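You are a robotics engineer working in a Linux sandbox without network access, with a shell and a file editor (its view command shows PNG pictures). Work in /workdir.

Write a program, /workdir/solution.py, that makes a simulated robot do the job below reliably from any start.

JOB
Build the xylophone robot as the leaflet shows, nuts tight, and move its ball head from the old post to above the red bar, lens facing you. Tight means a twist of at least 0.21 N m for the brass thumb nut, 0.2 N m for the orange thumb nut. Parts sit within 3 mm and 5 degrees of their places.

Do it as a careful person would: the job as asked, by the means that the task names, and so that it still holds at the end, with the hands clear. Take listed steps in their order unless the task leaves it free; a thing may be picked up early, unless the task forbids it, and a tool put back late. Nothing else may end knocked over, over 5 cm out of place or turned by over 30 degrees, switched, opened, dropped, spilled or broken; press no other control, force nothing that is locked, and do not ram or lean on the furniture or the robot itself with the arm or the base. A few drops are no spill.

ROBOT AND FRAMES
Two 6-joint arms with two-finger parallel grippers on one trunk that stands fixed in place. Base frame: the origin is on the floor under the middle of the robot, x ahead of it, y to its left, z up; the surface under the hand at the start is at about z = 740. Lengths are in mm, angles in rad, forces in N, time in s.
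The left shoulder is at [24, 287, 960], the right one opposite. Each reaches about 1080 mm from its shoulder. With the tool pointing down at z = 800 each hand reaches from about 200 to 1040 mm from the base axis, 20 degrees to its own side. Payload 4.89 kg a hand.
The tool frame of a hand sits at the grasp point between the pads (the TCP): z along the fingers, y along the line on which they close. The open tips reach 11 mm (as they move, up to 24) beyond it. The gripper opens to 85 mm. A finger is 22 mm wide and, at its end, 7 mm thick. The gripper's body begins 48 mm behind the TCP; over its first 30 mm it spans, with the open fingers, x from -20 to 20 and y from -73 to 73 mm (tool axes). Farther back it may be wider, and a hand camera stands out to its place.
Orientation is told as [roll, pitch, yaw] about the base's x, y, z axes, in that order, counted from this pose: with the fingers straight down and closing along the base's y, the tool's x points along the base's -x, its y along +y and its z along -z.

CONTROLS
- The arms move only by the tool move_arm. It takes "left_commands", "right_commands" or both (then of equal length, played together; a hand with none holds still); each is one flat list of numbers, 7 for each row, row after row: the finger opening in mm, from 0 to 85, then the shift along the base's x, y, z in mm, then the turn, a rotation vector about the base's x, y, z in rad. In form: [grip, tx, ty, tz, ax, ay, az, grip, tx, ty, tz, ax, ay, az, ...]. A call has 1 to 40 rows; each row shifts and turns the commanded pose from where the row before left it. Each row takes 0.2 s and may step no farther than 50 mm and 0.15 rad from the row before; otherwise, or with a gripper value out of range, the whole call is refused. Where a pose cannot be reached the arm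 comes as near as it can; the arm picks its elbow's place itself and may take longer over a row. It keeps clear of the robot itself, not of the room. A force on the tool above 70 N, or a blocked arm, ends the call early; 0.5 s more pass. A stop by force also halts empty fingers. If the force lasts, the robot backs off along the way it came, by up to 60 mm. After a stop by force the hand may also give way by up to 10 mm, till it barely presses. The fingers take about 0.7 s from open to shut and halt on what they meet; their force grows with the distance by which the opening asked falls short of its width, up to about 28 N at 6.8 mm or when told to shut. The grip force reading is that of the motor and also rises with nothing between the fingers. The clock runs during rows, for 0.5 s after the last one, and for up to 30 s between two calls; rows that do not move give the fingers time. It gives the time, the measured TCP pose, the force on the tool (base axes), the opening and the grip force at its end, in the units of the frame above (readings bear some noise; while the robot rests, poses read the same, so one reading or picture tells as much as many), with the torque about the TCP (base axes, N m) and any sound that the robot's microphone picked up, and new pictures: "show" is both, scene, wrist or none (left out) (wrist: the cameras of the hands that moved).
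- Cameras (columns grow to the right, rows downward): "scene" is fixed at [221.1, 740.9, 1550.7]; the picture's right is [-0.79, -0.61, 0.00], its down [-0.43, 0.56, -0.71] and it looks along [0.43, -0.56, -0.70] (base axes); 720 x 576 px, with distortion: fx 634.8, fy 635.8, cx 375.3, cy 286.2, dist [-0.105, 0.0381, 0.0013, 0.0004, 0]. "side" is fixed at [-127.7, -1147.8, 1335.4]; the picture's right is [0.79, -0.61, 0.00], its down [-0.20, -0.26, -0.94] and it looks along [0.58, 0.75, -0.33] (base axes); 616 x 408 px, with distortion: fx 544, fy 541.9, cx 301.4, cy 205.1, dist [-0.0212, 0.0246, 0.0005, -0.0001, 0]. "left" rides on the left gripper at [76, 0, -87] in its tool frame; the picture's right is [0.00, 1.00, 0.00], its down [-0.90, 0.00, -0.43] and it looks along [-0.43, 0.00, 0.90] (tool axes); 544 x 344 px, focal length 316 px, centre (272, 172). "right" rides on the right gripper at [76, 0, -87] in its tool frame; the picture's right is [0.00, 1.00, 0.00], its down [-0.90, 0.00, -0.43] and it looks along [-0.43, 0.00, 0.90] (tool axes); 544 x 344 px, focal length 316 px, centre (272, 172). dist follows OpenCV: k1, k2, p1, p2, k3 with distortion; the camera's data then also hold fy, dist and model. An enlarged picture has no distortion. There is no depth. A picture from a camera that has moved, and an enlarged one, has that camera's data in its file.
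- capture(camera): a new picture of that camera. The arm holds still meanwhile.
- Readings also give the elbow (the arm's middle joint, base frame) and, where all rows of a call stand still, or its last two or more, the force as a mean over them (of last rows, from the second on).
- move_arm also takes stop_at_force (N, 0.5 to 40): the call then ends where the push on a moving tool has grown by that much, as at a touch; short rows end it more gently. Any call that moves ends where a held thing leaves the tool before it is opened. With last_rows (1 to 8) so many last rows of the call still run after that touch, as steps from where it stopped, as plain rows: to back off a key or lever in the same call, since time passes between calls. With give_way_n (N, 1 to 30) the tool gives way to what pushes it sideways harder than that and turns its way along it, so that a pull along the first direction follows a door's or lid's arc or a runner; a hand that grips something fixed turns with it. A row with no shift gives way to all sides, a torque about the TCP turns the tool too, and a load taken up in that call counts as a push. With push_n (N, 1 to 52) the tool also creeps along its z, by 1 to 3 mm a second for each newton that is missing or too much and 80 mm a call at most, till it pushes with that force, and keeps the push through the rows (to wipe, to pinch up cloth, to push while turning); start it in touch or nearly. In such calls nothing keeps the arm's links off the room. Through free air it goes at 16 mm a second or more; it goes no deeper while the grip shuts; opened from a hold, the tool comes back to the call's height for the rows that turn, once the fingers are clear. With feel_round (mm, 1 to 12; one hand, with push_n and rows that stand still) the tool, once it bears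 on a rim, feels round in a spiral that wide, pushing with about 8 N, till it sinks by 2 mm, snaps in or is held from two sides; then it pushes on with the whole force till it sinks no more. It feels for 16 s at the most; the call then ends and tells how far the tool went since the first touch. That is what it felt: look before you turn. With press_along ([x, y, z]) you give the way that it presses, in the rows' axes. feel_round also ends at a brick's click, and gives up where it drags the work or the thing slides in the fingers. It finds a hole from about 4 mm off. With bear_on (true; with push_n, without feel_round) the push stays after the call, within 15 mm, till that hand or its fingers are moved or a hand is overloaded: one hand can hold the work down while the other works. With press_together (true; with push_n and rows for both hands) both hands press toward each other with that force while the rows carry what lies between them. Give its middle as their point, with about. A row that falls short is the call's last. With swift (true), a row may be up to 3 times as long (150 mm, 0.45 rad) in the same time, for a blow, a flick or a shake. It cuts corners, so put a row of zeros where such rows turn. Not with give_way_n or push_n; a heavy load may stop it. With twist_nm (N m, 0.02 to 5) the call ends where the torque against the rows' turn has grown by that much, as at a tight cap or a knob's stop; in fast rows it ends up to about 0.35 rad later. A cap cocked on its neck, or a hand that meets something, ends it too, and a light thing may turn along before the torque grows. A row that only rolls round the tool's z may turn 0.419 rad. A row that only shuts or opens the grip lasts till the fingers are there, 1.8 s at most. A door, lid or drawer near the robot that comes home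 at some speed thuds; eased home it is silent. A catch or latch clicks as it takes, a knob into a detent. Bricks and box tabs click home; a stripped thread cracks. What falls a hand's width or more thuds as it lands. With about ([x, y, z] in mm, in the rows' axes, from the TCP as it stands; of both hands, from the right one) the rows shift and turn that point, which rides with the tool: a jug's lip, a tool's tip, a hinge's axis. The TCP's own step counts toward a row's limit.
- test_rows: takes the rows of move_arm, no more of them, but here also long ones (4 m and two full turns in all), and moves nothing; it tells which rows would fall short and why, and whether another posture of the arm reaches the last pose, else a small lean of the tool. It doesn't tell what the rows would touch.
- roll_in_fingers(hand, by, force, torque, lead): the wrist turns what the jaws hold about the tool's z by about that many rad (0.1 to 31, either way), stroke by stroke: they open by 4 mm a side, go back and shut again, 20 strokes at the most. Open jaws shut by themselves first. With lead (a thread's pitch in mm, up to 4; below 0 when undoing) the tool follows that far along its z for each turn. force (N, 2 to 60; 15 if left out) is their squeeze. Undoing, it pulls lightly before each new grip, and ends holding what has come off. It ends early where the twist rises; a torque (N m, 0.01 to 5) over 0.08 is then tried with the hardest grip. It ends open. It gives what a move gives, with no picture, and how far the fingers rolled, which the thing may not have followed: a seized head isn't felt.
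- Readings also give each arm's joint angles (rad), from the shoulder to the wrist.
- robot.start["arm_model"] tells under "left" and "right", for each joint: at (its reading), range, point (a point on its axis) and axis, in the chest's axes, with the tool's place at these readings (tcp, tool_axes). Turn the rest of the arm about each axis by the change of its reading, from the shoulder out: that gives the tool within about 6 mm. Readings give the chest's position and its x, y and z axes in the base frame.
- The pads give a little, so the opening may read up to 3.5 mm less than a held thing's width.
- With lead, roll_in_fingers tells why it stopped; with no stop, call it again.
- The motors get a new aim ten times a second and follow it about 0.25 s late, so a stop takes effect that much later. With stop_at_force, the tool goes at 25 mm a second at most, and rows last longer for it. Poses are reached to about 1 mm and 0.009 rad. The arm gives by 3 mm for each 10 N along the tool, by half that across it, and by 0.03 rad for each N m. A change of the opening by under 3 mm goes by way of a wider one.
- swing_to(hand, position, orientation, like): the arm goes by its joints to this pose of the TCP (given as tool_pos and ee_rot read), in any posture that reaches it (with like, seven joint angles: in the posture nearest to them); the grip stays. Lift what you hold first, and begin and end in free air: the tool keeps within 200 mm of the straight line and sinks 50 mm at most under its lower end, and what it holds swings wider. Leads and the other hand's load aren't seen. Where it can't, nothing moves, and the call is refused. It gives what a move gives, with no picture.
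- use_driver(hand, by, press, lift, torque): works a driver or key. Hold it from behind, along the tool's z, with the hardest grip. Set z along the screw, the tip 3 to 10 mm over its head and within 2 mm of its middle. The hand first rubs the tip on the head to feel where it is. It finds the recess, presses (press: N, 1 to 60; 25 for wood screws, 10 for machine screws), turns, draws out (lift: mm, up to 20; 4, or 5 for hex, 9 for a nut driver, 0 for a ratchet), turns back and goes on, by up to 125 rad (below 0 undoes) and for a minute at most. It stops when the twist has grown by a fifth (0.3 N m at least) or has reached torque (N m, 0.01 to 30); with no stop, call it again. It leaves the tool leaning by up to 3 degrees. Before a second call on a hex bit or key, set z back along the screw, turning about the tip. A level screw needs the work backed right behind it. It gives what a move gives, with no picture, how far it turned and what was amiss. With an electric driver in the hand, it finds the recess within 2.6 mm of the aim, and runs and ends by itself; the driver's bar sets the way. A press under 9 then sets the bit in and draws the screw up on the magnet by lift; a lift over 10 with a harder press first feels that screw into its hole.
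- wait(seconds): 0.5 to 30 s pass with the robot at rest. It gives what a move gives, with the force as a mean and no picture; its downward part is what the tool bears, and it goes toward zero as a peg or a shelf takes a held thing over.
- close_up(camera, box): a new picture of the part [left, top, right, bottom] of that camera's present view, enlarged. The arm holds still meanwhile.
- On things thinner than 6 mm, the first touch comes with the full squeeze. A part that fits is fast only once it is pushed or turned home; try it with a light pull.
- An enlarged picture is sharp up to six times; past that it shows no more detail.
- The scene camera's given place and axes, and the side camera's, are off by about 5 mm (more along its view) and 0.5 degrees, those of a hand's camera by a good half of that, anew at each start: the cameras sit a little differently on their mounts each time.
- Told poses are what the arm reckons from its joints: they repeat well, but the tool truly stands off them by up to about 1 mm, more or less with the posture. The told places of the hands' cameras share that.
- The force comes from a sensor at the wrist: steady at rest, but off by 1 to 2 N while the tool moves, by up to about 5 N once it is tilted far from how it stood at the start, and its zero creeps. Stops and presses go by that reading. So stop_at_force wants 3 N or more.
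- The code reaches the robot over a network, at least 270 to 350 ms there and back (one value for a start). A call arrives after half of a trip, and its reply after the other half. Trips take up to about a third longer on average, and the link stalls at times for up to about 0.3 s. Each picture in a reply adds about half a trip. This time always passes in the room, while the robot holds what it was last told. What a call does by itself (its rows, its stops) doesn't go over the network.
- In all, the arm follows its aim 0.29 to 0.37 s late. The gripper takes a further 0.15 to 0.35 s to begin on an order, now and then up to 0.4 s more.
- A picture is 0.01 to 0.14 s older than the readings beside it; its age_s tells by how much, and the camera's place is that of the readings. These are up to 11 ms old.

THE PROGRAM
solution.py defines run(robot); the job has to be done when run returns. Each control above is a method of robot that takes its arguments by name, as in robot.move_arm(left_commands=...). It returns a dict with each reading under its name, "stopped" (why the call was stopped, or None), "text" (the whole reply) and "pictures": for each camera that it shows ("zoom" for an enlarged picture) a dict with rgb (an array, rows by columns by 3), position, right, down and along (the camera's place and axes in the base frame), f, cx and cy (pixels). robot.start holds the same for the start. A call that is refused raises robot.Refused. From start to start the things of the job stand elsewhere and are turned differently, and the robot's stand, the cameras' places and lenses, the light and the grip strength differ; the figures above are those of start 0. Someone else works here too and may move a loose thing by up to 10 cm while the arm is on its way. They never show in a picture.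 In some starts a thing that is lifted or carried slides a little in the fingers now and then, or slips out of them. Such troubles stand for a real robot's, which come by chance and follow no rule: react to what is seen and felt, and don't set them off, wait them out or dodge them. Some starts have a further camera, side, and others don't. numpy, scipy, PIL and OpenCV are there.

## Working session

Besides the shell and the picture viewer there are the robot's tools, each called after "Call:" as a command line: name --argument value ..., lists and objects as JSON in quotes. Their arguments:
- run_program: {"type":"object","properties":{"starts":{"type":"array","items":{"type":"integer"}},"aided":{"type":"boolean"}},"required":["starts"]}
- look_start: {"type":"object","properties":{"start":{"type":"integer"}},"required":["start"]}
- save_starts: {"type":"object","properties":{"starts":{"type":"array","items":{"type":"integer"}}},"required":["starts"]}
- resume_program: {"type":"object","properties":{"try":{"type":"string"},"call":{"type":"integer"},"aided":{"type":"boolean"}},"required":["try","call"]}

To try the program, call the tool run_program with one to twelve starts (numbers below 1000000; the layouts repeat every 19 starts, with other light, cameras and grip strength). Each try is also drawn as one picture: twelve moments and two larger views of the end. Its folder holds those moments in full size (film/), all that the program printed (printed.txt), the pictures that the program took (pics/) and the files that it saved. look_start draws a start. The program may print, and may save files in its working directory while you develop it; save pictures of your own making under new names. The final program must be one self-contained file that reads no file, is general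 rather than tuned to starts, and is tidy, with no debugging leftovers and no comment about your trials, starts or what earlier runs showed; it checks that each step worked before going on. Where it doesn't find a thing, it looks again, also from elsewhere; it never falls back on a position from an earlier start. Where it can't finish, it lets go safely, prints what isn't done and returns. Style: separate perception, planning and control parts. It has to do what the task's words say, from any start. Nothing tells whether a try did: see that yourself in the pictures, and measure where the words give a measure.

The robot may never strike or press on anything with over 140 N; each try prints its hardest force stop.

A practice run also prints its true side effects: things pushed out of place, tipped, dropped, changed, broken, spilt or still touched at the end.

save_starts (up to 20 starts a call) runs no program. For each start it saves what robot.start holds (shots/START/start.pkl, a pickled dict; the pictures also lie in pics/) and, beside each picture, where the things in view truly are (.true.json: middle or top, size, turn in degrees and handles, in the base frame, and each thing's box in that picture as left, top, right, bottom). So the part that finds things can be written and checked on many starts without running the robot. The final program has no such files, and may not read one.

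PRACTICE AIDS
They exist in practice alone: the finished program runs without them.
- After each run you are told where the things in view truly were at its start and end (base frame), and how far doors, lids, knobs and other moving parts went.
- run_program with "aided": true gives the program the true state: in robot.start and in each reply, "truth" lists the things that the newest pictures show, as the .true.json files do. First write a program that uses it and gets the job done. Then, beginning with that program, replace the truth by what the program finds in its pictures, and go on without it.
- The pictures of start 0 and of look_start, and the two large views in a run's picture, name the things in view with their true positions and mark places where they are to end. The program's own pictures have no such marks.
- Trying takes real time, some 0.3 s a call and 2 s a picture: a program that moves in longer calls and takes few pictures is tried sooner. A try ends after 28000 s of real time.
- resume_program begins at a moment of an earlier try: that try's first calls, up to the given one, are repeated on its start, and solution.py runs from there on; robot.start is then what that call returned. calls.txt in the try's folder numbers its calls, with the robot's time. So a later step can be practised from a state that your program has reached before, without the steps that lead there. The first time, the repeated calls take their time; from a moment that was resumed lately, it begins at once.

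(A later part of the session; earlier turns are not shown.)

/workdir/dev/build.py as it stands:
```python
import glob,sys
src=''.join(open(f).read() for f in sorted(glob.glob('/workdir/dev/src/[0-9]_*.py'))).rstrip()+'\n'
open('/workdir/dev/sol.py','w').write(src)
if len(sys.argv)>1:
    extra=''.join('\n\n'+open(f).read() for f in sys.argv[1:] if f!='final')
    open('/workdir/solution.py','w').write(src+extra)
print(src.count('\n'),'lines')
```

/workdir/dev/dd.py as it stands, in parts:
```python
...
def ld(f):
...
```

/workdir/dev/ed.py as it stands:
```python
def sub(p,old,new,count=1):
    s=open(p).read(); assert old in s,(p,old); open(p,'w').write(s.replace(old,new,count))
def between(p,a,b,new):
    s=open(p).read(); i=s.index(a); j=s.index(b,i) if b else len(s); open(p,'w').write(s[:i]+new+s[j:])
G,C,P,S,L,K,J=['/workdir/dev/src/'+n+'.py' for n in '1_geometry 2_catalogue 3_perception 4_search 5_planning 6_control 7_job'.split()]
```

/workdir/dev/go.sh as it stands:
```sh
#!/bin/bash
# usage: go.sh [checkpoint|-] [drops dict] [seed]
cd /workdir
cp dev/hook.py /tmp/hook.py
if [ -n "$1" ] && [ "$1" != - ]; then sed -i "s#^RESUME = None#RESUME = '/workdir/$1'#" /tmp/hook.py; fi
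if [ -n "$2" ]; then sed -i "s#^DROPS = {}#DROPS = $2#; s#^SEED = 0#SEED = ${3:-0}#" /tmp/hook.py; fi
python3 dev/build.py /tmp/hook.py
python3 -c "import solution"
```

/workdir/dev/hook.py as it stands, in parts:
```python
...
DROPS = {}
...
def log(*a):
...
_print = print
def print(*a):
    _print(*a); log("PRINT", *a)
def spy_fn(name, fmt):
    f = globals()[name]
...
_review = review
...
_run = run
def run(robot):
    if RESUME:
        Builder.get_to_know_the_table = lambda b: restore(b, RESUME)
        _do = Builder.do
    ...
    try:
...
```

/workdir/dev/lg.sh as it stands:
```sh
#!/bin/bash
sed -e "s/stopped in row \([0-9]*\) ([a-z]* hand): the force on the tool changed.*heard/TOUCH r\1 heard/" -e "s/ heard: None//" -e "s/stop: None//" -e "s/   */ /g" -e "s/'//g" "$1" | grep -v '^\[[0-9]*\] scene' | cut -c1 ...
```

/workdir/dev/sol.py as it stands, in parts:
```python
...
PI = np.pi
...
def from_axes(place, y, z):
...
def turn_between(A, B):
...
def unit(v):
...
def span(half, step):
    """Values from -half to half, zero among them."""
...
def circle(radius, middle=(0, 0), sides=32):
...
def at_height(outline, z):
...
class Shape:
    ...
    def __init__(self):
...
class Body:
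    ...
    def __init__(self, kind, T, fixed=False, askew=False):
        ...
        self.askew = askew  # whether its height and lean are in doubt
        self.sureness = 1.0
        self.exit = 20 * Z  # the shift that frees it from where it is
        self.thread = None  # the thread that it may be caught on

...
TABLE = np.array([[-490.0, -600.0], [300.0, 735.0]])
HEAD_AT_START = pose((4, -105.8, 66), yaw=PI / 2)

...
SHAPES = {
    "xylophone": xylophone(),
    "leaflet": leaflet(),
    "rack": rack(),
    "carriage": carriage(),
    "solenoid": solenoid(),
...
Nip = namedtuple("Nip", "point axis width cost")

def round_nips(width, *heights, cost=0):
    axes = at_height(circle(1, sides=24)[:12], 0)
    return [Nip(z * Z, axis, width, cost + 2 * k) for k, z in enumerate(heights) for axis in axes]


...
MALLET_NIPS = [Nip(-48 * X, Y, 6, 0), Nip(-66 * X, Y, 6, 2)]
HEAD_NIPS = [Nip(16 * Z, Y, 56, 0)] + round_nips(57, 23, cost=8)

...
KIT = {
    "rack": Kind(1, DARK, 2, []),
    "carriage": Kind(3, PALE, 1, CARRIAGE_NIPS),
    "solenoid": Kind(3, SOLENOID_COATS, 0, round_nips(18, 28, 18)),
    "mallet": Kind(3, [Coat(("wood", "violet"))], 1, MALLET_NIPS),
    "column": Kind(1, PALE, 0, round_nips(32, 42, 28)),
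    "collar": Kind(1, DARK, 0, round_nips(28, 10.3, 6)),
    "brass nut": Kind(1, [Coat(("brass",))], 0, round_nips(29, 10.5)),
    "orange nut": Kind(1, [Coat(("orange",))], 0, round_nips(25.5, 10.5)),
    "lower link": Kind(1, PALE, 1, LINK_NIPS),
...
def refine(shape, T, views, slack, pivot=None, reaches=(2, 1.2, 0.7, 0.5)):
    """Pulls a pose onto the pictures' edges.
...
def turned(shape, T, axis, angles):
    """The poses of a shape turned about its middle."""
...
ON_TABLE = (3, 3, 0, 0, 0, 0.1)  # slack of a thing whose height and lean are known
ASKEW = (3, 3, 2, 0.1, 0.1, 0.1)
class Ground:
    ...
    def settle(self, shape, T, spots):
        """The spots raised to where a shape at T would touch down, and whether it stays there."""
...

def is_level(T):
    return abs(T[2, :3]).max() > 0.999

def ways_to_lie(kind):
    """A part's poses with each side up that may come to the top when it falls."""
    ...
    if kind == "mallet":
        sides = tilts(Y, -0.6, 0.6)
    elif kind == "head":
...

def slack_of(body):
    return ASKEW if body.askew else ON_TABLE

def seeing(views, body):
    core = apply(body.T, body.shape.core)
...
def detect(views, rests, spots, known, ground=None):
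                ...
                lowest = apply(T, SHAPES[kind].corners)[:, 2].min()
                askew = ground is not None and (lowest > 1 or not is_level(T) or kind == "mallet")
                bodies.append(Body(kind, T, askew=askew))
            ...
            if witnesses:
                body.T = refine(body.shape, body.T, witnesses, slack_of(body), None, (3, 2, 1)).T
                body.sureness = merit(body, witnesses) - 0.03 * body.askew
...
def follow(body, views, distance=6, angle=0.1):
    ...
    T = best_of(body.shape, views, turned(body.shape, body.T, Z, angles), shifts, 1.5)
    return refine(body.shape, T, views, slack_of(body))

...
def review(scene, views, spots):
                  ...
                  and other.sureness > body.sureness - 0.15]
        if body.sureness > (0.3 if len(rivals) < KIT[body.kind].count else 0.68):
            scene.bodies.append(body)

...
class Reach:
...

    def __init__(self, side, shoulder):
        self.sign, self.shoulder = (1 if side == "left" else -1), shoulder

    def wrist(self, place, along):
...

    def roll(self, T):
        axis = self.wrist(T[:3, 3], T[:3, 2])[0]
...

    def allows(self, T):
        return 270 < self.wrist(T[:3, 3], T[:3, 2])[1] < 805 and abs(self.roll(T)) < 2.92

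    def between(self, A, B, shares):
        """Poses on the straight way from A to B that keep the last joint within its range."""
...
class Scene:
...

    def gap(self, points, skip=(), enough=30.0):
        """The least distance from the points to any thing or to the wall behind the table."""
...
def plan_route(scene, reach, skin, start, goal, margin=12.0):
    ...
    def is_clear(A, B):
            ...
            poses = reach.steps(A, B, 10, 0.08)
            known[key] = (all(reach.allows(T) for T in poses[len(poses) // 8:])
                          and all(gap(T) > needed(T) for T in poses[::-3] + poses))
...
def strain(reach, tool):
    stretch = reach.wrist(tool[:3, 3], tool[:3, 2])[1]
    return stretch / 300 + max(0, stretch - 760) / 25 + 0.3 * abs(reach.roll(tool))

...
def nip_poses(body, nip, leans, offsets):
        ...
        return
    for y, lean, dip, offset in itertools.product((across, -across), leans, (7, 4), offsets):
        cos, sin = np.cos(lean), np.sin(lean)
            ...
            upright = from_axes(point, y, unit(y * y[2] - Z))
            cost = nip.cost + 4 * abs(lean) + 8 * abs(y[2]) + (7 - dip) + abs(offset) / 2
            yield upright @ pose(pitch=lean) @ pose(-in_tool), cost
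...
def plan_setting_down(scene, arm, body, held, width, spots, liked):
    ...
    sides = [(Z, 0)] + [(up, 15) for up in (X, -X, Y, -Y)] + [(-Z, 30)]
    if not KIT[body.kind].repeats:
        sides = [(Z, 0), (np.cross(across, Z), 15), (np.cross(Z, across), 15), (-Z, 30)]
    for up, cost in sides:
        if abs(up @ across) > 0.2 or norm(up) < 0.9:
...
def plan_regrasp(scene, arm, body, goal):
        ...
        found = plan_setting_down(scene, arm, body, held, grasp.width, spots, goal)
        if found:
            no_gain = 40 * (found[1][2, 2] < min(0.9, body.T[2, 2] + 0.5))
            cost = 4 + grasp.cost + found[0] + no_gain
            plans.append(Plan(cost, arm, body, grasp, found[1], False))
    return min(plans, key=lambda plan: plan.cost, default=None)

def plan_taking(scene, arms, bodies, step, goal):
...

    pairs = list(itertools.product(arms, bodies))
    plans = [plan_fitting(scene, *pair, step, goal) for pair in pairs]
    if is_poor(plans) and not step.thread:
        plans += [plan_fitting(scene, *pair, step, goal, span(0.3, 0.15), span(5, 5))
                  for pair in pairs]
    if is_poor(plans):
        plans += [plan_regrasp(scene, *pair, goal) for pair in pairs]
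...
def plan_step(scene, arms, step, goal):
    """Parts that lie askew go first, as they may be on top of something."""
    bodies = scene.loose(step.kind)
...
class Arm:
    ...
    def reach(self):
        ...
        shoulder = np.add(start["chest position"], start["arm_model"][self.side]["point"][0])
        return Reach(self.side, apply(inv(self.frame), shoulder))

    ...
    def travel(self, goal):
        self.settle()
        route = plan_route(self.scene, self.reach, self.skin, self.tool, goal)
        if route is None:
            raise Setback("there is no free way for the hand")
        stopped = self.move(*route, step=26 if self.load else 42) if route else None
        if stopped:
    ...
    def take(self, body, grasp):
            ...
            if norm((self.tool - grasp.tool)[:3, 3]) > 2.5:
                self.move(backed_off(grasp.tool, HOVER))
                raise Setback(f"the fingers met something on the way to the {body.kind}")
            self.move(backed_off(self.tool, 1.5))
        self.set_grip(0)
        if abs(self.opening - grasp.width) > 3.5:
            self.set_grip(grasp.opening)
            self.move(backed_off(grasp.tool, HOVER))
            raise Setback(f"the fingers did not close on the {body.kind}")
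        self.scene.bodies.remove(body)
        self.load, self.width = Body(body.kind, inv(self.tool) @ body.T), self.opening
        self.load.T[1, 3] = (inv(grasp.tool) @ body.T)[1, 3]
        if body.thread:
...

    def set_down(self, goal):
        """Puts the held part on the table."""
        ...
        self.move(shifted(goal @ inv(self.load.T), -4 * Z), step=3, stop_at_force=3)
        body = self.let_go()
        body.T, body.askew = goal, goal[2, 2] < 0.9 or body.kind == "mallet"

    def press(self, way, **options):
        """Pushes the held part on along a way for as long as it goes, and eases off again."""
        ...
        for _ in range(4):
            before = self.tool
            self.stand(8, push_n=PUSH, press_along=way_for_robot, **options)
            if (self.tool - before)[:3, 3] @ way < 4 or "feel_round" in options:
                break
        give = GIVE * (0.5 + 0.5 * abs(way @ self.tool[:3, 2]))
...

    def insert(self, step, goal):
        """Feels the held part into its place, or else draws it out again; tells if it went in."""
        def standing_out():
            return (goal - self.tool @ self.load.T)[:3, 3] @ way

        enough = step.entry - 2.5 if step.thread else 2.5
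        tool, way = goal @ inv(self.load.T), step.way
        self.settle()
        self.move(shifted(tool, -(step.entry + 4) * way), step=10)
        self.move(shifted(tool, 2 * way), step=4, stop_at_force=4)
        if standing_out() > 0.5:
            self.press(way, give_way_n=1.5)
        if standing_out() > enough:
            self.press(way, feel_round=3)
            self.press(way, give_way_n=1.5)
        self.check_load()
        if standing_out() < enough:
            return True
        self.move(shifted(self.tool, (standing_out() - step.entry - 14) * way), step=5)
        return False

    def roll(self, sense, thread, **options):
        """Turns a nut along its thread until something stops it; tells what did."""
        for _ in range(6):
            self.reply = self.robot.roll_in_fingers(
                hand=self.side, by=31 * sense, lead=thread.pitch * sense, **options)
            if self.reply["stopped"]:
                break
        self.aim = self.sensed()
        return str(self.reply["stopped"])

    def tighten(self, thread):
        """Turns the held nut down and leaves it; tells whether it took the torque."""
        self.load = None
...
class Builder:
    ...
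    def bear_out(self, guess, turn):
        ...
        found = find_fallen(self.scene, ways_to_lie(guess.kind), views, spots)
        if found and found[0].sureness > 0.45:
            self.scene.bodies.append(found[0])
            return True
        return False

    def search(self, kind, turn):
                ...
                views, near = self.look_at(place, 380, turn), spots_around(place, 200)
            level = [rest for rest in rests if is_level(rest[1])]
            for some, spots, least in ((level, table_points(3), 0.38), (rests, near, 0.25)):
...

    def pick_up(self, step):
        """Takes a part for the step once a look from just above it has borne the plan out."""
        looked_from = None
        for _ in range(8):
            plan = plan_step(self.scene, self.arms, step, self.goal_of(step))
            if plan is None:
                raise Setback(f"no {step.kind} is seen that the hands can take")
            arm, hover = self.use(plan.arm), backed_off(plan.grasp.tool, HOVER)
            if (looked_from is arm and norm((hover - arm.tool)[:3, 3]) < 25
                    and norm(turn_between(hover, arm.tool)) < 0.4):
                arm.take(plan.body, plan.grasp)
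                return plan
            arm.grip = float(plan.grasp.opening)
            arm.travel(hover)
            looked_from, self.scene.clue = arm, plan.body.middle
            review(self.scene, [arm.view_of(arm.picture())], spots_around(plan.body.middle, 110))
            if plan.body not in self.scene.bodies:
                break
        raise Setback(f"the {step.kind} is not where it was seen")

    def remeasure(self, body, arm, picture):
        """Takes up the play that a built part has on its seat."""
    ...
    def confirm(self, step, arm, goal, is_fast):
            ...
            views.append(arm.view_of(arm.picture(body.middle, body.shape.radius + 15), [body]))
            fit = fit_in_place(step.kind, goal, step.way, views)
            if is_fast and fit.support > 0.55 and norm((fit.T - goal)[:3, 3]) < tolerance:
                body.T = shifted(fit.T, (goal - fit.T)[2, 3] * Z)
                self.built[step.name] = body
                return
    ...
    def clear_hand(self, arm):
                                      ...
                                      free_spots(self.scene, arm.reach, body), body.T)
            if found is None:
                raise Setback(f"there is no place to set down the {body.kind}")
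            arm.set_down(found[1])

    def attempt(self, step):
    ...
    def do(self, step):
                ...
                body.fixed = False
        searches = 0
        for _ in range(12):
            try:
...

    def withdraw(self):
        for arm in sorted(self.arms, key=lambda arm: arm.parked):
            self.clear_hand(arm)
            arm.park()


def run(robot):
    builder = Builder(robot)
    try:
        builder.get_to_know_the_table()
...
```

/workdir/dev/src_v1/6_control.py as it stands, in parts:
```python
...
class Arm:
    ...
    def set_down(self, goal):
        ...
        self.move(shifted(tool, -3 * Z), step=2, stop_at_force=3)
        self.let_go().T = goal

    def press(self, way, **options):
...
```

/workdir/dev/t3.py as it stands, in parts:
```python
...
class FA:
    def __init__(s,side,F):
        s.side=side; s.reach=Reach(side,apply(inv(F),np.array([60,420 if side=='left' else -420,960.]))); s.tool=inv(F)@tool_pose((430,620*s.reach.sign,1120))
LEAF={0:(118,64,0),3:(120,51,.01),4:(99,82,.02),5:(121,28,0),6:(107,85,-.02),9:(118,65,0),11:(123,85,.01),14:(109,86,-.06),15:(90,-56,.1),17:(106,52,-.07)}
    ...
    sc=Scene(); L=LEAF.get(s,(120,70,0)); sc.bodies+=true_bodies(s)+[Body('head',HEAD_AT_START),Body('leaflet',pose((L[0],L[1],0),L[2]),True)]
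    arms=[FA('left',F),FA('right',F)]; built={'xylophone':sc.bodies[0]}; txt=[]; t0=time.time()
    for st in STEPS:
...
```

```bash
cd /workdir; export OMP_NUM_THREADS=1; cat > /tmp/a.py <<'E'
import sys; sys.path.insert(0,'/workdir/dev')
from dd import *
d=ld('runs/020_start2/d_0347_plan.pkl'); F=d['arms'][1][1]
held=pose((15.45,0.1,39.4),*np.radians([-0.37,46.8+2.3,179.63])); tool=backed_off(shifted(pose((-390,60,0),np.radians(-135))@inv(held),-4*Z),65)
r=Reach('right',apply(inv(F),np.array([60,-420,960.])))
print(apply(F,tool[:3,3]),tool[:3,2])
for dz in (0,30,60,100,200): T=shifted(tool,dz*Z); print(dz,r.wrist(T[:3,3],T[:3,2])[1],r.roll(T))
sc=Scene(); sc.bodies=[b for b in d['bodies'] if b.fixed or b.kind!='solenoid']+[Body('solenoid',pose((-390,60,0)))]
print(plan_route(sc,r,hand_skin(26),tool,inv(F)@tool_pose((430,-620,1120))) is None)
E
python3 /tmp/a.py; tail -8 runs/020_start2/calls.txt | cut -c1-200; sed -n 354,357p runs/020_start2/calls.txt | cut -c1-300
```

```text
[295.19  46.36 815.77] [ 0.54  0.53 -0.65]
0 269.0069456256638 -0.06431475475774154
30 263.80364731207777 -0.06431475475774154
60 261.9541789616295 -0.06431475475774154
100 264.8084123711641 -0.06431475475774154
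200 296.44941175557113 -0.06431475475774154
True
350 1033.4 s move_arm
351 1035.3 s move_arm
352 1041.2 s move_arm
353 1041.5 s close_up
354 1045.1 s move_arm
355 1047.0 s move_arm
356 1049.2 s move_arm
357 1067.2 s capture
354 1045.1 s move_arm
355 1047.0 s move_arm
356 1049.2 s move_arm
357 1067.2 s capture
```

View /workdir/runs/020_start2/film.png

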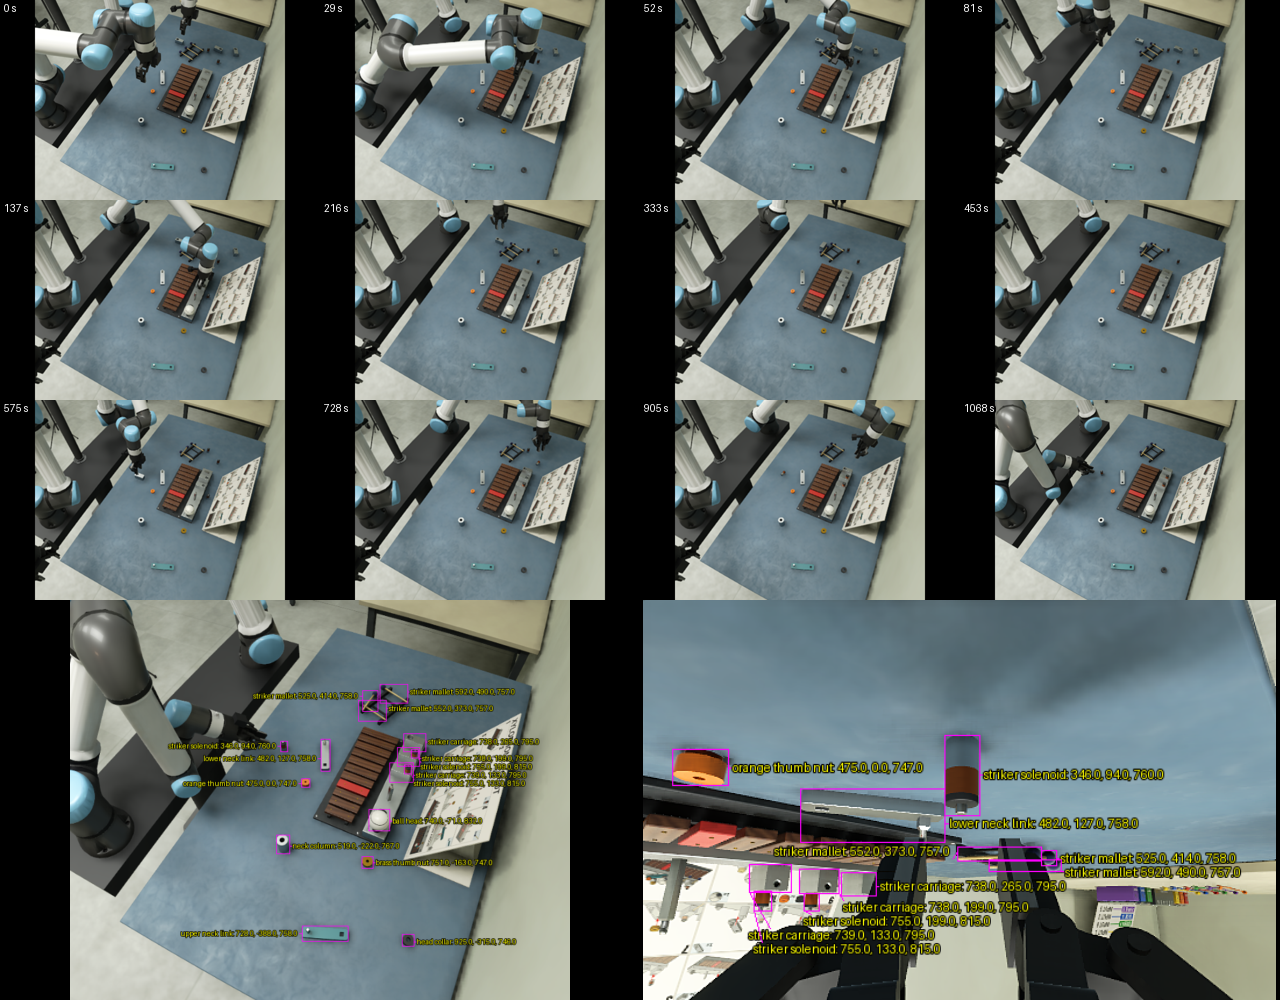

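```bash
cd /workdir; export OMP_NUM_THREADS=1; python3 - <<'E'
import sys; sys.path.insert(0,'dev')
from ed import *
# ---- catalogue
sub(C,'''def round_nips(width, *heights, cost=0):
    axes = at_height(circle(1, sides=24)[:12], 0)
    return [Nip(z * Z, axis, width, cost + 2 * k) for k, z in enumerate(heights) for axis in axes]
''','''def round_nips(width, length, *heights, cost=0):
    """Nips across a round part, and one over its ends for when it lies in a narrow place."""
    axes = at_height(circle(1, sides=24)[:12], 0)
    nips = [Nip(z * Z, axis, width, cost + 2 * k) for k, z in enumerate(heights) for axis in axes]
    return nips + [Nip(length / 2 * Z, Z, length, cost + 8)]
''')
sub(C,"round_nips(57, 23, cost=8)","round_nips(57, 51, 23, cost=8)")
sub(C,"round_nips(18, 28, 18)","round_nips(18, 40, 28, 18)")
sub(C,"round_nips(32, 42, 28)","round_nips(32, 55, 42, 28)")
sub(C,"round_nips(28, 10.3, 6)","round_nips(28, 12, 10.3, 6)")
sub(C,"round_nips(29, 10.5)","round_nips(29, 15, 10.5)")
sub(C,"round_nips(25.5, 10.5)","round_nips(25.5, 15, 10.5)")
sub(C,'''HEAD_AT_START = ''','''MALLET_SLOPE = 0.07  # of a mallet that lies on the table
HEAD_AT_START = ''')
sub(G,'''        self.sureness = 1.0
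''','''        self.sureness = 1.0
        self.examined = False  # whether it has been seen closely from several sides
''')
# ---- search
between(S,"def is_level(T):","def ways_to_lie",'''def is_level(kind, T):
    """Whether a part at this pose could lie flat on the table."""
    if kind == "mallet":
        return abs(T[2, 0] + MALLET_SLOPE) < 0.01
    return abs(T[2, :3]).max() > 0.999


''')
sub(S,"sides = tilts(Y, -0.6, 0.6)","sides = [(Y, unit(Z - slope * X)) for slope in span(0.63, MALLET_SLOPE)]")
sub(S,'''askew = ground is not None and (lowest > 1 or not is_level(T) or kind == "mallet")''','''askew = ground is not None and (lowest > 1 or not is_level(kind, T))''')
between(S,"def slack_of(body):","def seeing",'''def likeliest_twin(kind, T, views):
    """Of the poses in which a part fills the same room, the one that explains the most edges."""
    def evidence(twin):
        fit = refine(shape, twin, views, [0.2] * 3 + [0] * 3, reaches=[0.8])
        return fit.seen * (fit.support - 0.5) + 5 * (twin is T)

    shape = SHAPES[kind]
    if kind != "carriage":
        return T
    return max([T] + [turned(shape, T, axis, [PI])[0] for axis in T[:3, :3].T], key=evidence)


def fit_at_rest(body, T, views, reaches):
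    fit = refine(body.shape, T, views, ASKEW if body.askew else ON_TABLE, None, reaches)
    T = likeliest_twin(body.kind, fit.T, views)
    if body.kind == "mallet":
        across = unit(np.cross(Z, T[:3, 0]))
        T = from_axes(T[:3, 3], across, np.cross(T[:3, 0], across))
    return fit._replace(T=T)


''')
sub(S,"body.T = refine(body.shape, body.T, witnesses, slack_of(body), None, (3, 2, 1)).T","body.T = fit_at_rest(body, body.T, witnesses, (3, 2, 1)).T")
sub(S,"    return refine(body.shape, T, views, slack_of(body))","    return fit_at_rest(body, T, views, (2, 1.2, 0.7, 0.5))")
sub(S,'''        if body.sureness > (0.3 if len(rivals) < KIT[body.kind].count else 0.68):
            scene.bodies.append(body)''','''        least = 0 if body in doubtful else 0.5
        if body.sureness > (least if len(rivals) < KIT[body.kind].count else 0.68):
            scene.bodies.append(body)''')
# ---- planning
sub(L,'''    def __init__(self, side, shoulder):
        self.sign, self.shoulder = (1 if side == "left" else -1), shoulder
''','''    def __init__(self, side, shoulder, scene):
        self.sign, self.shoulder, self.scene = (1 if side == "left" else -1), shoulder, scene
''')
between(L,"    def allows(self, T):","    def between(",'''    def allows(self, T, leeway=0.0):
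        """Whether the pose is well within the joints' ranges, with the wrist clear of things."""
        axis, stretch = self.wrist(T[:3, 3], T[:3, 2])
        joint = T[:3, 3] - 242 * T[:3, 2] + 100 * axis
        room = 100 if joint[2] > 260 else min(joint[2], self.scene.gap(joint[None], enough=100))
        return (290 - 60 * leeway < stretch < 805 + 6 * leeway and room > 95 - 20 * leeway
                and abs(self.roll(T)) < 2.92 + 0.08 * leeway)

''')
sub(L,"known[key] = (all(reach.allows(T) for T in poses[len(poses) // 8:])","known[key] = (all(reach.allows(T, leeway=1) for T in poses[len(poses) // 8:])")
sub(L,"return stretch / 300 + max(0, stretch - 760) / 25 + 0.3 * abs(reach.roll(tool))","return stretch / 300 + max(0, stretch - 760, 400 - stretch) / 25 + 0.3 * abs(reach.roll(tool))")
sub(L,"leans, (7, 4), offsets)","leans, (7, 4, 2), offsets)")
sub(L,"+ (7 - dip) + abs(offset) / 2","+ (7 - dip) ** 2 / 3 + abs(offset) / 2")
sub(L,'''    if not KIT[body.kind].repeats:
        sides = [(Z, 0), (np.cross(across, Z), 15), (np.cross(Z, across), 15), (-Z, 30)]
''','''    if body.kind == "mallet":
        sides = [(unit(Z - MALLET_SLOPE * X), 0)]
    elif not KIT[body.kind].repeats and abs(across[2]) < 0.5:
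        sides = [(Z, 0), (np.cross(across, Z), 15), (np.cross(Z, across), 15), (-Z, 30)]
''')
sub(L,'''    pairs = list(itertools.product(arms, bodies))
    plans = [plan_fitting(scene, *pair, step, goal) for pair in pairs]
''','''    pairs = list(itertools.product(arms, bodies))
    plans = [plan_regrasp(scene, arm, body, goal) for arm, body in pairs if body.askew]
    if any(plans):
        return min(filter(None, plans), key=rank)
    plans = [plan_fitting(scene, *pair, step, goal) for pair in pairs]
''')
sub(L,'''"""Parts that lie askew go first, as they may be on top of something."""''','''"""Parts that lie askew go first, by way of the open table, where their pose is certain."""''')
# ---- control
sub(K,"Reach(self.side, apply(inv(self.frame), shoulder))","Reach(self.side, apply(inv(self.frame), shoulder), self.scene)")
sub(K,'''        body = self.let_go()
        body.T, body.askew = goal, goal[2, 2] < 0.9 or body.kind == "mallet"
''','''        self.let_go().T = goal
''')
between(K,"    def insert(self","    def roll(",'''    def insert(self, step, goal):
        """Feels the held part into its place, or else draws it out again; tells if it went in."""
        def standing_out():
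            return (goal - self.tool @ self.load.T)[:3, 3] @ way

        def draw_out(clearance):
            self.move(shifted(self.tool, (standing_out() - step.entry - clearance) * way), step=5)

        enough = step.entry - 2.5 if step.thread else 2.5
        tool, way = goal @ inv(self.load.T), step.way
        is_level = way[2] == 0
        self.settle()
        # A level push that misses its hole would tip the carriage over, so the hole is felt for.
        for rise in (0, 2, -2, 4, -4) if is_level else (0,):
            self.move(shifted(tool, rise * Z - (step.entry + 4) * way), step=10)
            self.move(shifted(tool, rise * Z + 2 * way), step=4 - is_level, stop_at_force=4)
            if not is_level or standing_out() < step.entry - 8:
                break
            draw_out(4)
        else:
            return False
        if standing_out() > 0.5:
            self.press(way, standing_out, give_way_n=1.5)
        if standing_out() > enough and not is_level:
            self.press(way, standing_out, feel_round=3)
            self.press(way, standing_out, give_way_n=1.5)
        self.check_load()
        if -3 < standing_out() < enough:
            return True
        draw_out(14)
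        return False

''')
sub(K,"def press(self, way, **options):","def press(self, way, left_to_go, **options):")
sub(K,'''            before = self.tool
            self.stand(8, push_n=PUSH, press_along=way_for_robot, **options)
            if (self.tool - before)[:3, 3] @ way < 4 or "feel_round" in options:
''','''            before = left_to_go()
            self.stand(8, push_n=PUSH, press_along=way_for_robot, **options)
            if before - left_to_go() < 4 or left_to_go() < -1.5 or "feel_round" in options:
''')
sub(K,'''            self.set_grip(grasp.opening)
            self.move(backed_off(grasp.tool, HOVER))
            raise Setback(f"the fingers did not close on the {body.kind}")
        self.scene.bodies.remove(body)
''','''            self.set_grip(grasp.opening)
            self.move(backed_off(grasp.tool, HOVER))
            self.scene.lose(body)
            raise Setback(f"the fingers did not close on the {body.kind}")
        self.scene.bodies.remove(body)
''')
sub(K,'''                self.move(backed_off(grasp.tool, HOVER))
                raise Setback(f"the fingers met''','''                self.move(backed_off(grasp.tool, HOVER))
                self.scene.lose(body)
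                raise Setback(f"the fingers met''')
sub(L,'''    def gap(self, points''','''    def lose(self, body):
        """Forgets a part that is not as it seemed, so that it is looked for again."""
        if body in self.bodies:
            self.bodies.remove(body)
        self.clue = body.middle

    def gap(self, points''')
# ---- job
sub(J,'''        if found and found[0].sureness > 0.45:
            self.scene.bodies.append(found[0])
''','''        if found and found[0].sureness > 0.45:
            found[0].examined = True
            self.scene.bodies.append(found[0])
''')
sub(J,"if is_level(rest[1])]","if is_level(*rest)]")
between(J,"    def pick_up(","    def remeasure(",'''    def pick_up(self, step):
        """Takes a part for the step once a look from just above it has borne the plan out."""
        looked_at = None
        for _ in range(8):
            plan = plan_step(self.scene, self.arms, step, self.goal_of(step))
            if plan is None:
                raise Setback(f"no {step.kind} is seen that the hands can take")
            arm, body, hover = self.use(plan.arm), plan.body, backed_off(plan.grasp.tool, HOVER)
            if (looked_at is body and norm((hover - arm.tool)[:3, 3]) < 25
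                    and norm(turn_between(hover, arm.tool)) < 0.4):
                arm.take(body, plan.grasp)
                return plan
            arm.grip, looked_at = float(plan.grasp.opening), body
            arm.travel(hover)
            review(self.scene, [arm.view_of(arm.picture())], spots_around(body.middle, 110))
            if body not in self.scene.bodies or (body.sureness < 0.55 and not body.examined):
                self.scene.lose(body)
                raise Setback(f"the {step.kind} is not as it was seen")
        raise Setback(f"no firm plan is found for the {step.kind}")

''')
sub(J,'''            fit = fit_in_place(step.kind, goal, step.way, views)
''','''            fit = fit_in_place(step.kind, goal, step.way, views)
            fit = fit._replace(T=likeliest_twin(step.kind, fit.T, views))
            is_fast &= norm(turn_between(goal, fit.T)) < 0.07
''')
sub(J,'''        self.scene.bodies.remove(body)
        self.scene.clue = body.middle
''','''        self.scene.lose(body)
''')
between(J,"        searches = 0\n","    def withdraw(",'''        for number in range(10):
            try:
                for arm in self.arms:
                    self.clear_hand(arm)
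                if sum(body.kind == step.kind for body in self.scene.bodies) < KIT[step.kind].count:
                    self.search(step.kind, 0.4 * ((number + 1) % 3 - 1))
                self.attempt(step)
            except Setback as setback:
                print(setback)
            if step.name in self.built:
                return
        raise Setback(f"giving up on the {step.name}")

''')
sub('/workdir/dev/t3.py',"def __init__(s,side,F):","def __init__(s,side,F,sc):")
sub('/workdir/dev/t3.py',"-420,960.])));","-420,960.])),sc);")
sub('/workdir/dev/t3.py',"FA('left',F),FA('right',F)","FA('left',F,sc),FA('right',F,sc)")
E
python3 dev/build.py; (timeout 560 python3 dev/t3.py 0 1 2 3 4 5 6 7 8 9 > /tmp/a.txt 2>&1 & timeout 560 python3 dev/t3.py 10 11 12 13 14 15 16 17 18 > /tmp/b.txt 2>&1; wait); cat /tmp/a.txt /tmp/b.txt | cut -c1-220
cat > /tmp/a.py <<'E'
import sys; sys.path.insert(0,'/workdir/dev')
from dd import *
import sol
def ev(T,views):
    sh=SHAPES['carriage']; return [round(f.seen*(f.support-.5)) for f in [refine(sh,t,views,[0.2]*3+[0]*3,reaches=[0.8]) for t in [T]+[turned(sh,T,a,[PI])[0] for a in T[:3,:3].T]]]
for f in sorted(glob.glob('runs/020_start2/d_0[01]*_place.pkl')+glob.glob('runs/018_start[048]/d_00*_place.pkl')):
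    d=ld(f)
    if d['kind']=='carriage': print(f[5:],ev(fit_in_place('carriage',d['T'],d['way'],d['views']).T,d['views']))
for f in sorted(glob.glob('runs/020_start2/d_01[5-8]*_review.pkl')+glob.glob('runs/018_start[048]/d_00[4-8]*_review.pkl')):
    d=ld(f); v=d['views']
    if len(v)>1: continue
    b=min([b for b in d['bodies'] if b.kind=='carriage'],key=lambda b:norm(b.middle-v[0].tool[:3,3])); T=refine(b.shape,b.T,v,ON_TABLE).T
    print(f[5:],ev(T,v))
E
python3 /tmp/a.py | sed 's/_start/ /; s/.pkl//' | paste - - 
```

```text
1941 lines
0 21s 
1 22s lower link:r c8 w28 lean0.3
2 22s 
3 15s 
4 27s brass nut:r c5 w29 lean0.3 REGRASP
5 25s 
6 20s carriage 3:l c4 w28 lean0.3 REGRASP
7 30s 
8 21s 
9 18s 
10 26s 
11 18s 
12 17s 
13 19s 
14 62s carriage 3:l c9 w61 lean0.1 | brass nut:r c4 w29 lean0.3 REGRASP
15 16s 
16 34s upper link:r c10 w28 lean0.0
17 55s carriage 3:l c11 w61 lean0.3 | solenoid 3:l c8 w18 lean0.0
18 20s 
018 0/d_0064_place [175, 105, 100, 102]	018 0/d_0080_place [175, 104, 99, 102]
018 0/d_0097_place [173, 98, 97, 100]	018 4/d_0062_place [173, 104, 100, 102]
018 4/d_0080_place [174, 101, 98, 102]	018 4/d_0096_place [167, 100, 96, 97]
018 8/d_0062_place [171, 88, 91, 101]	018 8/d_0078_place [166, 89, 88, 97]
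018 8/d_0094_place [161, 93, 79, 87]	020 2/d_0064_place [174, 99, 100, 102]
020 2/d_0107_place [173, 98, 98, 102]	020 2/d_0191_place [110, 93, 91, 160]
018 0/d_0048_review [155, 83, 88, 93]	018 0/d_0066_review [164, 77, 87, 98]
018 0/d_0083_review [156, 86, 100, 106]	018 4/d_0048_review [145, 68, 78, 82]
018 4/d_0064_review [-180, -198, -184, -166]	018 4/d_0066_review [164, 97, 93, 102]
018 4/d_0082_review [146, 80, 79, 97]	018 8/d_0048_review [139, 77, 86, 97]
018 8/d_0064_review [153, 84, 90, 100]	018 8/d_0080_review [140, 80, 72, 76]
020 2/d_0153_review [139, 131, 131, 164]	020 2/d_0165_review [122, 111, 112, 161]
020 2/d_0177_review [85, 99, 99, 155]	
```

```bash
cd /workdir; export OMP_NUM_THREADS=1; python3 - <<'E'
import sys; sys.path.insert(0,'dev')
from ed import *
sub(J,'''            is_fast &= norm(turn_between(goal, fit.T)) < 0.07
            if is_fast and fit.support > 0.55 and norm((fit.T - goal)[:3, 3]) < tolerance:
''','''            if (is_fast and fit.support > 0.55 and norm((fit.T - goal)[:3, 3]) < tolerance
                    and norm(turn_between(goal, fit.T)) < 0.07):
''')
sub(J,'''            if found is None:
                raise Setback(f"there is no place to set down the {body.kind}")
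            arm.set_down(found[1])
''','''            if found:
                arm.set_down(found[1])
            else:
                self.scene.lose(arm.lower())
''')
between(J,"    def withdraw(","\n\ndef run(",'''    def withdraw(self):
        """Lets go of whatever is held, and takes both hands away."""
        for arm in sorted(self.arms, key=lambda arm: arm.parked):
            for action in (self.clear_hand, Arm.lower, Arm.park):
                try:
                    action(arm)
                except (Setback, self.robot.Refused) as trouble:
                    print(trouble)
''')
between(K,"    def set_down(","    def press(",'''    def lower(self):
        """Lowers the held part, if any, until it touches, and lets go; gives it as it was left."""
        if not self.load:
            return None
        height = apply(self.tool @ self.load.T, self.load.shape.corners)[:, 2].min()
        self.settle()
        self.move(shifted(self.tool, -(height + 4) * Z), step=3, stop_at_force=3)
        return self.let_go()

    def set_down(self, goal):
        """Puts the held part on the table."""
        self.travel(shifted(goal @ inv(self.load.T), 30 * Z))
        self.check_load()
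        self.move(shifted(goal @ inv(self.load.T), 15 * Z))
        self.lower().T = goal

''')
sub(K,'''        route = plan_route(self.scene, self.reach, self.skin, self.tool, goal)
        if route is None:
            raise Setback("there is no free way for the hand")
''','''        for margin in (12, 4):
            route = plan_route(self.scene, self.reach, self.skin, self.tool, goal, margin)
            if route is not None:
                break
        else:
            raise Setback("there is no free way for the hand")
''')
H='/workdir/dev/hook.py'
sub(H,'''    _print(*a); log("PRINT", *a)''','''    log("PRINT", *a)
    if not DROPS or "slipped" not in str(a): _print(*a)''')
E
cat > dev/fl.sh <<'E'
#!/bin/bash
# usage: fl.sh run from-pattern to-pattern [lines]
/workdir/dev/lg.sh /workdir/runs/$1/log.txt ${5:-170} | sed -n "/$2/,/$3/p" | grep -E 'PRINT|spot|plan|search|set_down|take|review|fit_in|inserted|STEP|heard: [^N]|TOUCH|ROLL' | grep -v '!!' | sed 's/rpy//g; s/ -0\. / 0 /g; s/\. / /g; s/\.\]/]/g' | head -${4:-40}
E
chmod +x dev/fl.sh; dev/go.sh - "{'carriage 2':1,'solenoid 1':1,'solenoid 2':1,'solenoid 3':1,'mallet 1':1,'mallet 2':1,'mallet 3':1,'column':2,'lower link':2,'brass nut':2,'upper link':2,'orange nut':2,'collar':2,'head':1}" 7
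```

```text
1957 lines
```

Call:
run_program --starts '[1,2,5,12]'

```text
start 1: the program ran to its end; ended at 845 s after 325 calls; force stops 0; side effects: none; picture: runs/021_start1/film.png
truly, at the start (base frame, mm): neck column middle [631.0, -362.0, 767.0], turned 71.0 degrees; lower neck link middle [967.0, -272.0, 758.0], turned -139.0 degrees; upper neck link middle [684.0, -516.0, 758.0], turned -156.0 degrees; head collar middle [773.0, -291.0, 746.0], turned 120.0 degrees; ball head middle [790.0, -171.0, 832.0], turned 180.0 degrees; striker carriage middle [977.0, 382.0, 755.0], turned 110.0 degrees; striker solenoid middle [543.0, 194.0, 760.0], turned 18.0 degrees; striker mallet middle [656.0, 297.0, 757.0], turned -99.0 degrees; striker carriage middle [868.0, 373.0, 755.0], turned -172.0 degrees; striker solenoid middle [498.0, 305.0, 760.0], turned 140.0 degrees; striker mallet middle [665.0, 358.0, 757.0], turned -99.0 degrees; striker carriage middle [835.0, 491.0, 755.0], turned 102.0 degrees; striker solenoid middle [793.0, 239.0, 760.0], turned 131.0 degrees; striker mallet middle [674.0, 420.0, 757.0], turned -99.0 degrees; brass thumb nut middle [710.0, -262.0, 747.0], turned -131.0 degrees; orange thumb nut middle [632.0, -309.0, 747.0], turned -69.0 degrees
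truly, at the end (base frame, mm): neck column middle [631.0, -362.0, 767.0], turned 71.0 degrees; lower neck link middle [967.0, -272.0, 758.0], turned -139.0 degrees; upper neck link middle [684.0, -516.0, 758.0], turned -156.0 degrees; head collar middle [773.0, -291.0, 746.0], turned 120.0 degrees; ball head middle [790.0, -171.0, 832.0], turned 180.0 degrees; striker carriage middle [789.0, 99.0, 795.0], turned -91.0 degrees; striker solenoid middle [805.0, 99.0, 815.0], turned -74.0 degrees; striker mallet middle [694.0, 203.0, 751.0], turned -102.0 degrees; striker carriage middle [789.0, 33.0, 795.0], turned -90.0 degrees; striker solenoid middle [804.0, 165.0, 815.0], turned 58.0 degrees; striker mallet middle [726.0, 33.0, 801.0], turned -90.0 degrees; striker carriage middle [788.0, 165.0, 795.0], turned -90.0 degrees; striker solenoid middle [805.0, 33.0, 815.0], turned 49.0 degrees; striker mallet middle [726.0, 99.0, 801.0], turned -90.0 degrees; brass thumb nut middle [710.0, -262.0, 747.0], turned -131.0 degrees; orange thumb nut middle [632.0, -309.0, 747.0], turned -69.0 degrees
no mallet is seen that the hands can take
no mallet is seen that the hands can take
no mallet is seen that the hands can take
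no mallet is seen that the hands can take
no mallet is seen that the hands can take
no mallet is seen that the hands can take
no mallet is seen that the hands can take
no mallet is seen that the hands can take
no mallet is seen that the hands can take
no mallet is seen that the hands can take
giving up on the mallet 3
not done: mallet 3, column, lower link, brass nut, upper link, orange nut, collar, head

start 2: the program ran to its end; ended at 1720 s after 585 calls; force stops 0; side effects: none; picture: runs/021_start2/film.png
truly, at the start (base frame, mm): neck column middle [519.0, -222.0, 767.0], turned 153.0 degrees; lower neck link middle [482.0, 127.0, 758.0], turned 116.0 degrees; upper neck link middle [728.0, -388.0, 758.0], turned -159.0 degrees; head collar middle [925.0, -315.0, 746.0], turned 100.0 degrees; ball head middle [740.0, -71.0, 832.0], turned 180.0 degrees; striker carriage middle [867.0, 565.0, 755.0], turned 21.0 degrees; striker solenoid middle [681.0, 488.0, 760.0], turned -55.0 degrees; striker mallet middle [549.0, 373.0, 757.0], turned -109.0 degrees; striker carriage middle [744.0, 534.0, 755.0], turned -99.0 degrees; striker solenoid middle [803.0, 103.0, 760.0], turned 82.0 degrees; striker mallet middle [569.0, 432.0, 757.0], turned -109.0 degrees; striker carriage middle [452.0, 489.0, 755.0], turned 85.0 degrees; striker solenoid middle [779.0, 410.0, 760.0], turned 50.0 degrees; striker mallet middle [589.0, 490.0, 757.0], turned -109.0 degrees; brass thumb nut middle [751.0, -163.0, 747.0], turned 48.0 degrees; orange thumb nut middle [475.0, 0.0, 747.0], turned -177.0 degrees
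truly, at the end (base frame, mm): neck column middle [736.0, 34.0, 807.0], turned 82.0 degrees; lower neck link middle [436.0, 124.0, 754.0], turned 135.0 degrees; upper neck link middle [728.0, -388.0, 758.0], turned -159.0 degrees; head collar middle [925.0, -315.0, 746.0], turned 100.0 degrees; ball head middle [740.0, -71.0, 832.0], turned 180.0 degrees; striker carriage middle [739.0, 199.0, 795.0], turned -90.0 degrees; striker solenoid middle [755.0, 266.0, 815.0], turned -132.0 degrees; striker mallet middle [676.0, 266.0, 801.0], turned 87.0 degrees; striker carriage middle [739.0, 133.0, 795.0], turned -90.0 degrees; striker solenoid middle [755.0, 199.0, 815.0], turned 88.0 degrees; striker mallet middle [676.0, 133.0, 801.0], turned -90.0 degrees; striker carriage middle [739.0, 265.0, 795.0], turned -90.0 degrees; striker solenoid middle [755.0, 133.0, 815.0], turned -23.0 degrees; striker mallet middle [676.0, 199.0, 801.0], turned -97.0 degrees; brass thumb nut middle [751.0, -163.0, 747.0], turned 48.0 degrees; orange thumb nut middle [475.0, 0.0, 747.0], turned -177.0 degrees
the column is not as it was seen
the lower link is not as it was seen
giving up on the lower link
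not done: lower link, brass nut, upper link, orange nut, collar, head

start 5: the program ran to its end; ended at 1656 s after 560 calls; force stops 0; side effects: player solenoid3 on the floor; picture: runs/021_start5/film.png
truly, at the start (base frame, mm): neck column middle [844.0, 43.0, 767.0], turned -79.0 degrees; lower neck link middle [767.0, -231.0, 758.0], turned -38.0 degrees; upper neck link middle [780.0, -375.0, 758.0], turned -132.0 degrees; head collar middle [674.0, -321.0, 746.0], turned -109.0 degrees; ball head middle [790.0, -121.0, 832.0], turned 180.0 degrees; striker carriage middle [921.0, 318.0, 755.0], turned 85.0 degrees; striker solenoid middle [506.0, 58.0, 760.0], turned -30.0 degrees; striker mallet middle [611.0, 301.0, 757.0], turned -97.0 degrees; striker carriage middle [909.0, 408.0, 755.0], turned -96.0 degrees; striker solenoid middle [590.0, 223.0, 760.0], turned -14.0 degrees; striker mallet middle [619.0, 363.0, 757.0], turned -97.0 degrees; striker carriage middle [756.0, 533.0, 755.0], turned -21.0 degrees; striker solenoid middle [763.0, 288.0, 760.0], turned -151.0 degrees; striker mallet middle [626.0, 424.0, 757.0], turned -97.0 degrees; brass thumb nut middle [855.0, -158.0, 747.0], turned 106.0 degrees; orange thumb nut middle [621.0, -354.0, 747.0], turned 164.0 degrees
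truly, at the end (base frame, mm): neck column middle [844.0, 43.0, 767.0], turned -79.0 degrees; lower neck link middle [767.0, -231.0, 758.0], turned -38.0 degrees; upper neck link middle [780.0, -375.0, 758.0], turned -132.0 degrees; head collar middle [674.0, -321.0, 746.0], turned -109.0 degrees; ball head middle [790.0, -121.0, 832.0], turned 180.0 degrees; striker carriage middle [788.0, 215.0, 795.0], turned -90.0 degrees; striker solenoid middle [805.0, 149.0, 815.0], turned -38.0 degrees; striker mallet middle [611.0, 301.0, 757.0], turned -97.0 degrees; striker carriage middle [788.0, 83.0, 795.0], turned -90.0 degrees; striker solenoid middle [804.0, 83.0, 815.0], turned -18.0 degrees; striker mallet middle [619.0, 363.0, 757.0], turned -97.0 degrees; striker carriage middle [788.0, 149.0, 795.0], turned -90.0 degrees; striker solenoid middle [191.0, 509.0, 9.0], turned -178.0 degrees; striker mallet middle [626.0, 424.0, 757.0], turned -97.0 degrees; brass thumb nut middle [855.0, -158.0, 747.0], turned 106.0 degrees; orange thumb nut middle [621.0, -354.0, 747.0], turned 164.0 degrees
no solenoid is seen that the hands can take
no solenoid is seen that the hands can take
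no solenoid is seen that the hands can take
no solenoid is seen that the hands can take
no solenoid is seen that the hands can take
no solenoid is seen that the hands can take
no solenoid is seen that the hands can take
no solenoid is seen that the hands can take
no solenoid is seen that the hands can take
giving up on the solenoid 3
not done: solenoid 3, mallet 1, mallet 2, mallet 3, column, lower link, brass nut, upper link, orange nut, collar, head

start 12: the program ran to its end; ended at 1090 s after 358 calls; force stops 0; side effects: none; picture: runs/021_start12/film.png
truly, at the start (base frame, mm): neck column middle [791.0, -295.0, 767.0], turned 150.0 degrees; lower neck link middle [680.0, -334.0, 758.0], turned -171.0 degrees; upper neck link middle [526.0, -311.0, 758.0], turned -46.0 degrees; head collar middle [629.0, -414.0, 746.0], turned 60.0 degrees; ball head middle [740.0, -221.0, 832.0], turned 180.0 degrees; striker carriage middle [716.0, 488.0, 755.0], turned -15.0 degrees; striker solenoid middle [870.0, 393.0, 760.0], turned -170.0 degrees; striker mallet middle [521.0, 213.0, 757.0], turned -88.0 degrees; striker carriage middle [717.0, 261.0, 755.0], turned 47.0 degrees; striker solenoid middle [816.0, 379.0, 760.0], turned 58.0 degrees; striker mallet middle [519.0, 275.0, 757.0], turned -88.0 degrees; striker carriage middle [584.0, 476.0, 755.0], turned 3.0 degrees; striker solenoid middle [435.0, 55.0, 760.0], turned -13.0 degrees; striker mallet middle [517.0, 337.0, 757.0], turned -88.0 degrees; brass thumb nut middle [883.0, -348.0, 747.0], turned -147.0 degrees; orange thumb nut middle [801.0, -547.0, 747.0], turned 123.0 degrees
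truly, at the end (base frame, mm): neck column middle [791.0, -295.0, 767.0], turned 150.0 degrees; lower neck link middle [680.0, -334.0, 758.0], turned -171.0 degrees; upper neck link middle [526.0, -311.0, 758.0], turned -46.0 degrees; head collar middle [629.0, -414.0, 746.0], turned 60.0 degrees; ball head middle [740.0, -221.0, 832.0], turned 180.0 degrees; striker carriage middle [739.0, 49.0, 795.0], turned -90.0 degrees; striker solenoid middle [755.0, 49.0, 815.0], turned -96.0 degrees; striker mallet middle [676.0, -17.0, 801.0], turned -90.0 degrees; striker carriage middle [738.0, 115.0, 795.0], turned -90.0 degrees; striker solenoid middle [756.0, -17.0, 815.0], turned 43.0 degrees; striker mallet middle [676.0, 49.0, 801.0], turned -90.0 degrees; striker carriage middle [739.0, -17.0, 795.0], turned -90.0 degrees; striker solenoid middle [754.0, 114.0, 815.0], turned -168.0 degrees; striker mallet middle [498.0, 311.0, 765.0], turned -42.0 degrees; brass thumb nut middle [883.0, -348.0, 747.0], turned -147.0 degrees; orange thumb nut middle [801.0, -547.0, 747.0], turned 123.0 degrees
the fingers did not close on the carriage
no mallet is seen that the hands can take
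no mallet is seen that the hands can take
no mallet is seen that the hands can take
no mallet is seen that the hands can take
no mallet is seen that the hands can take
no mallet is seen that the hands can take
no mallet is seen that the hands can take
no mallet is seen that the hands can take
no mallet is seen that the hands can take
giving up on the mallet 3
not done: mallet 3, column, lower link, brass nut, upper link, orange nut, collar, head
```

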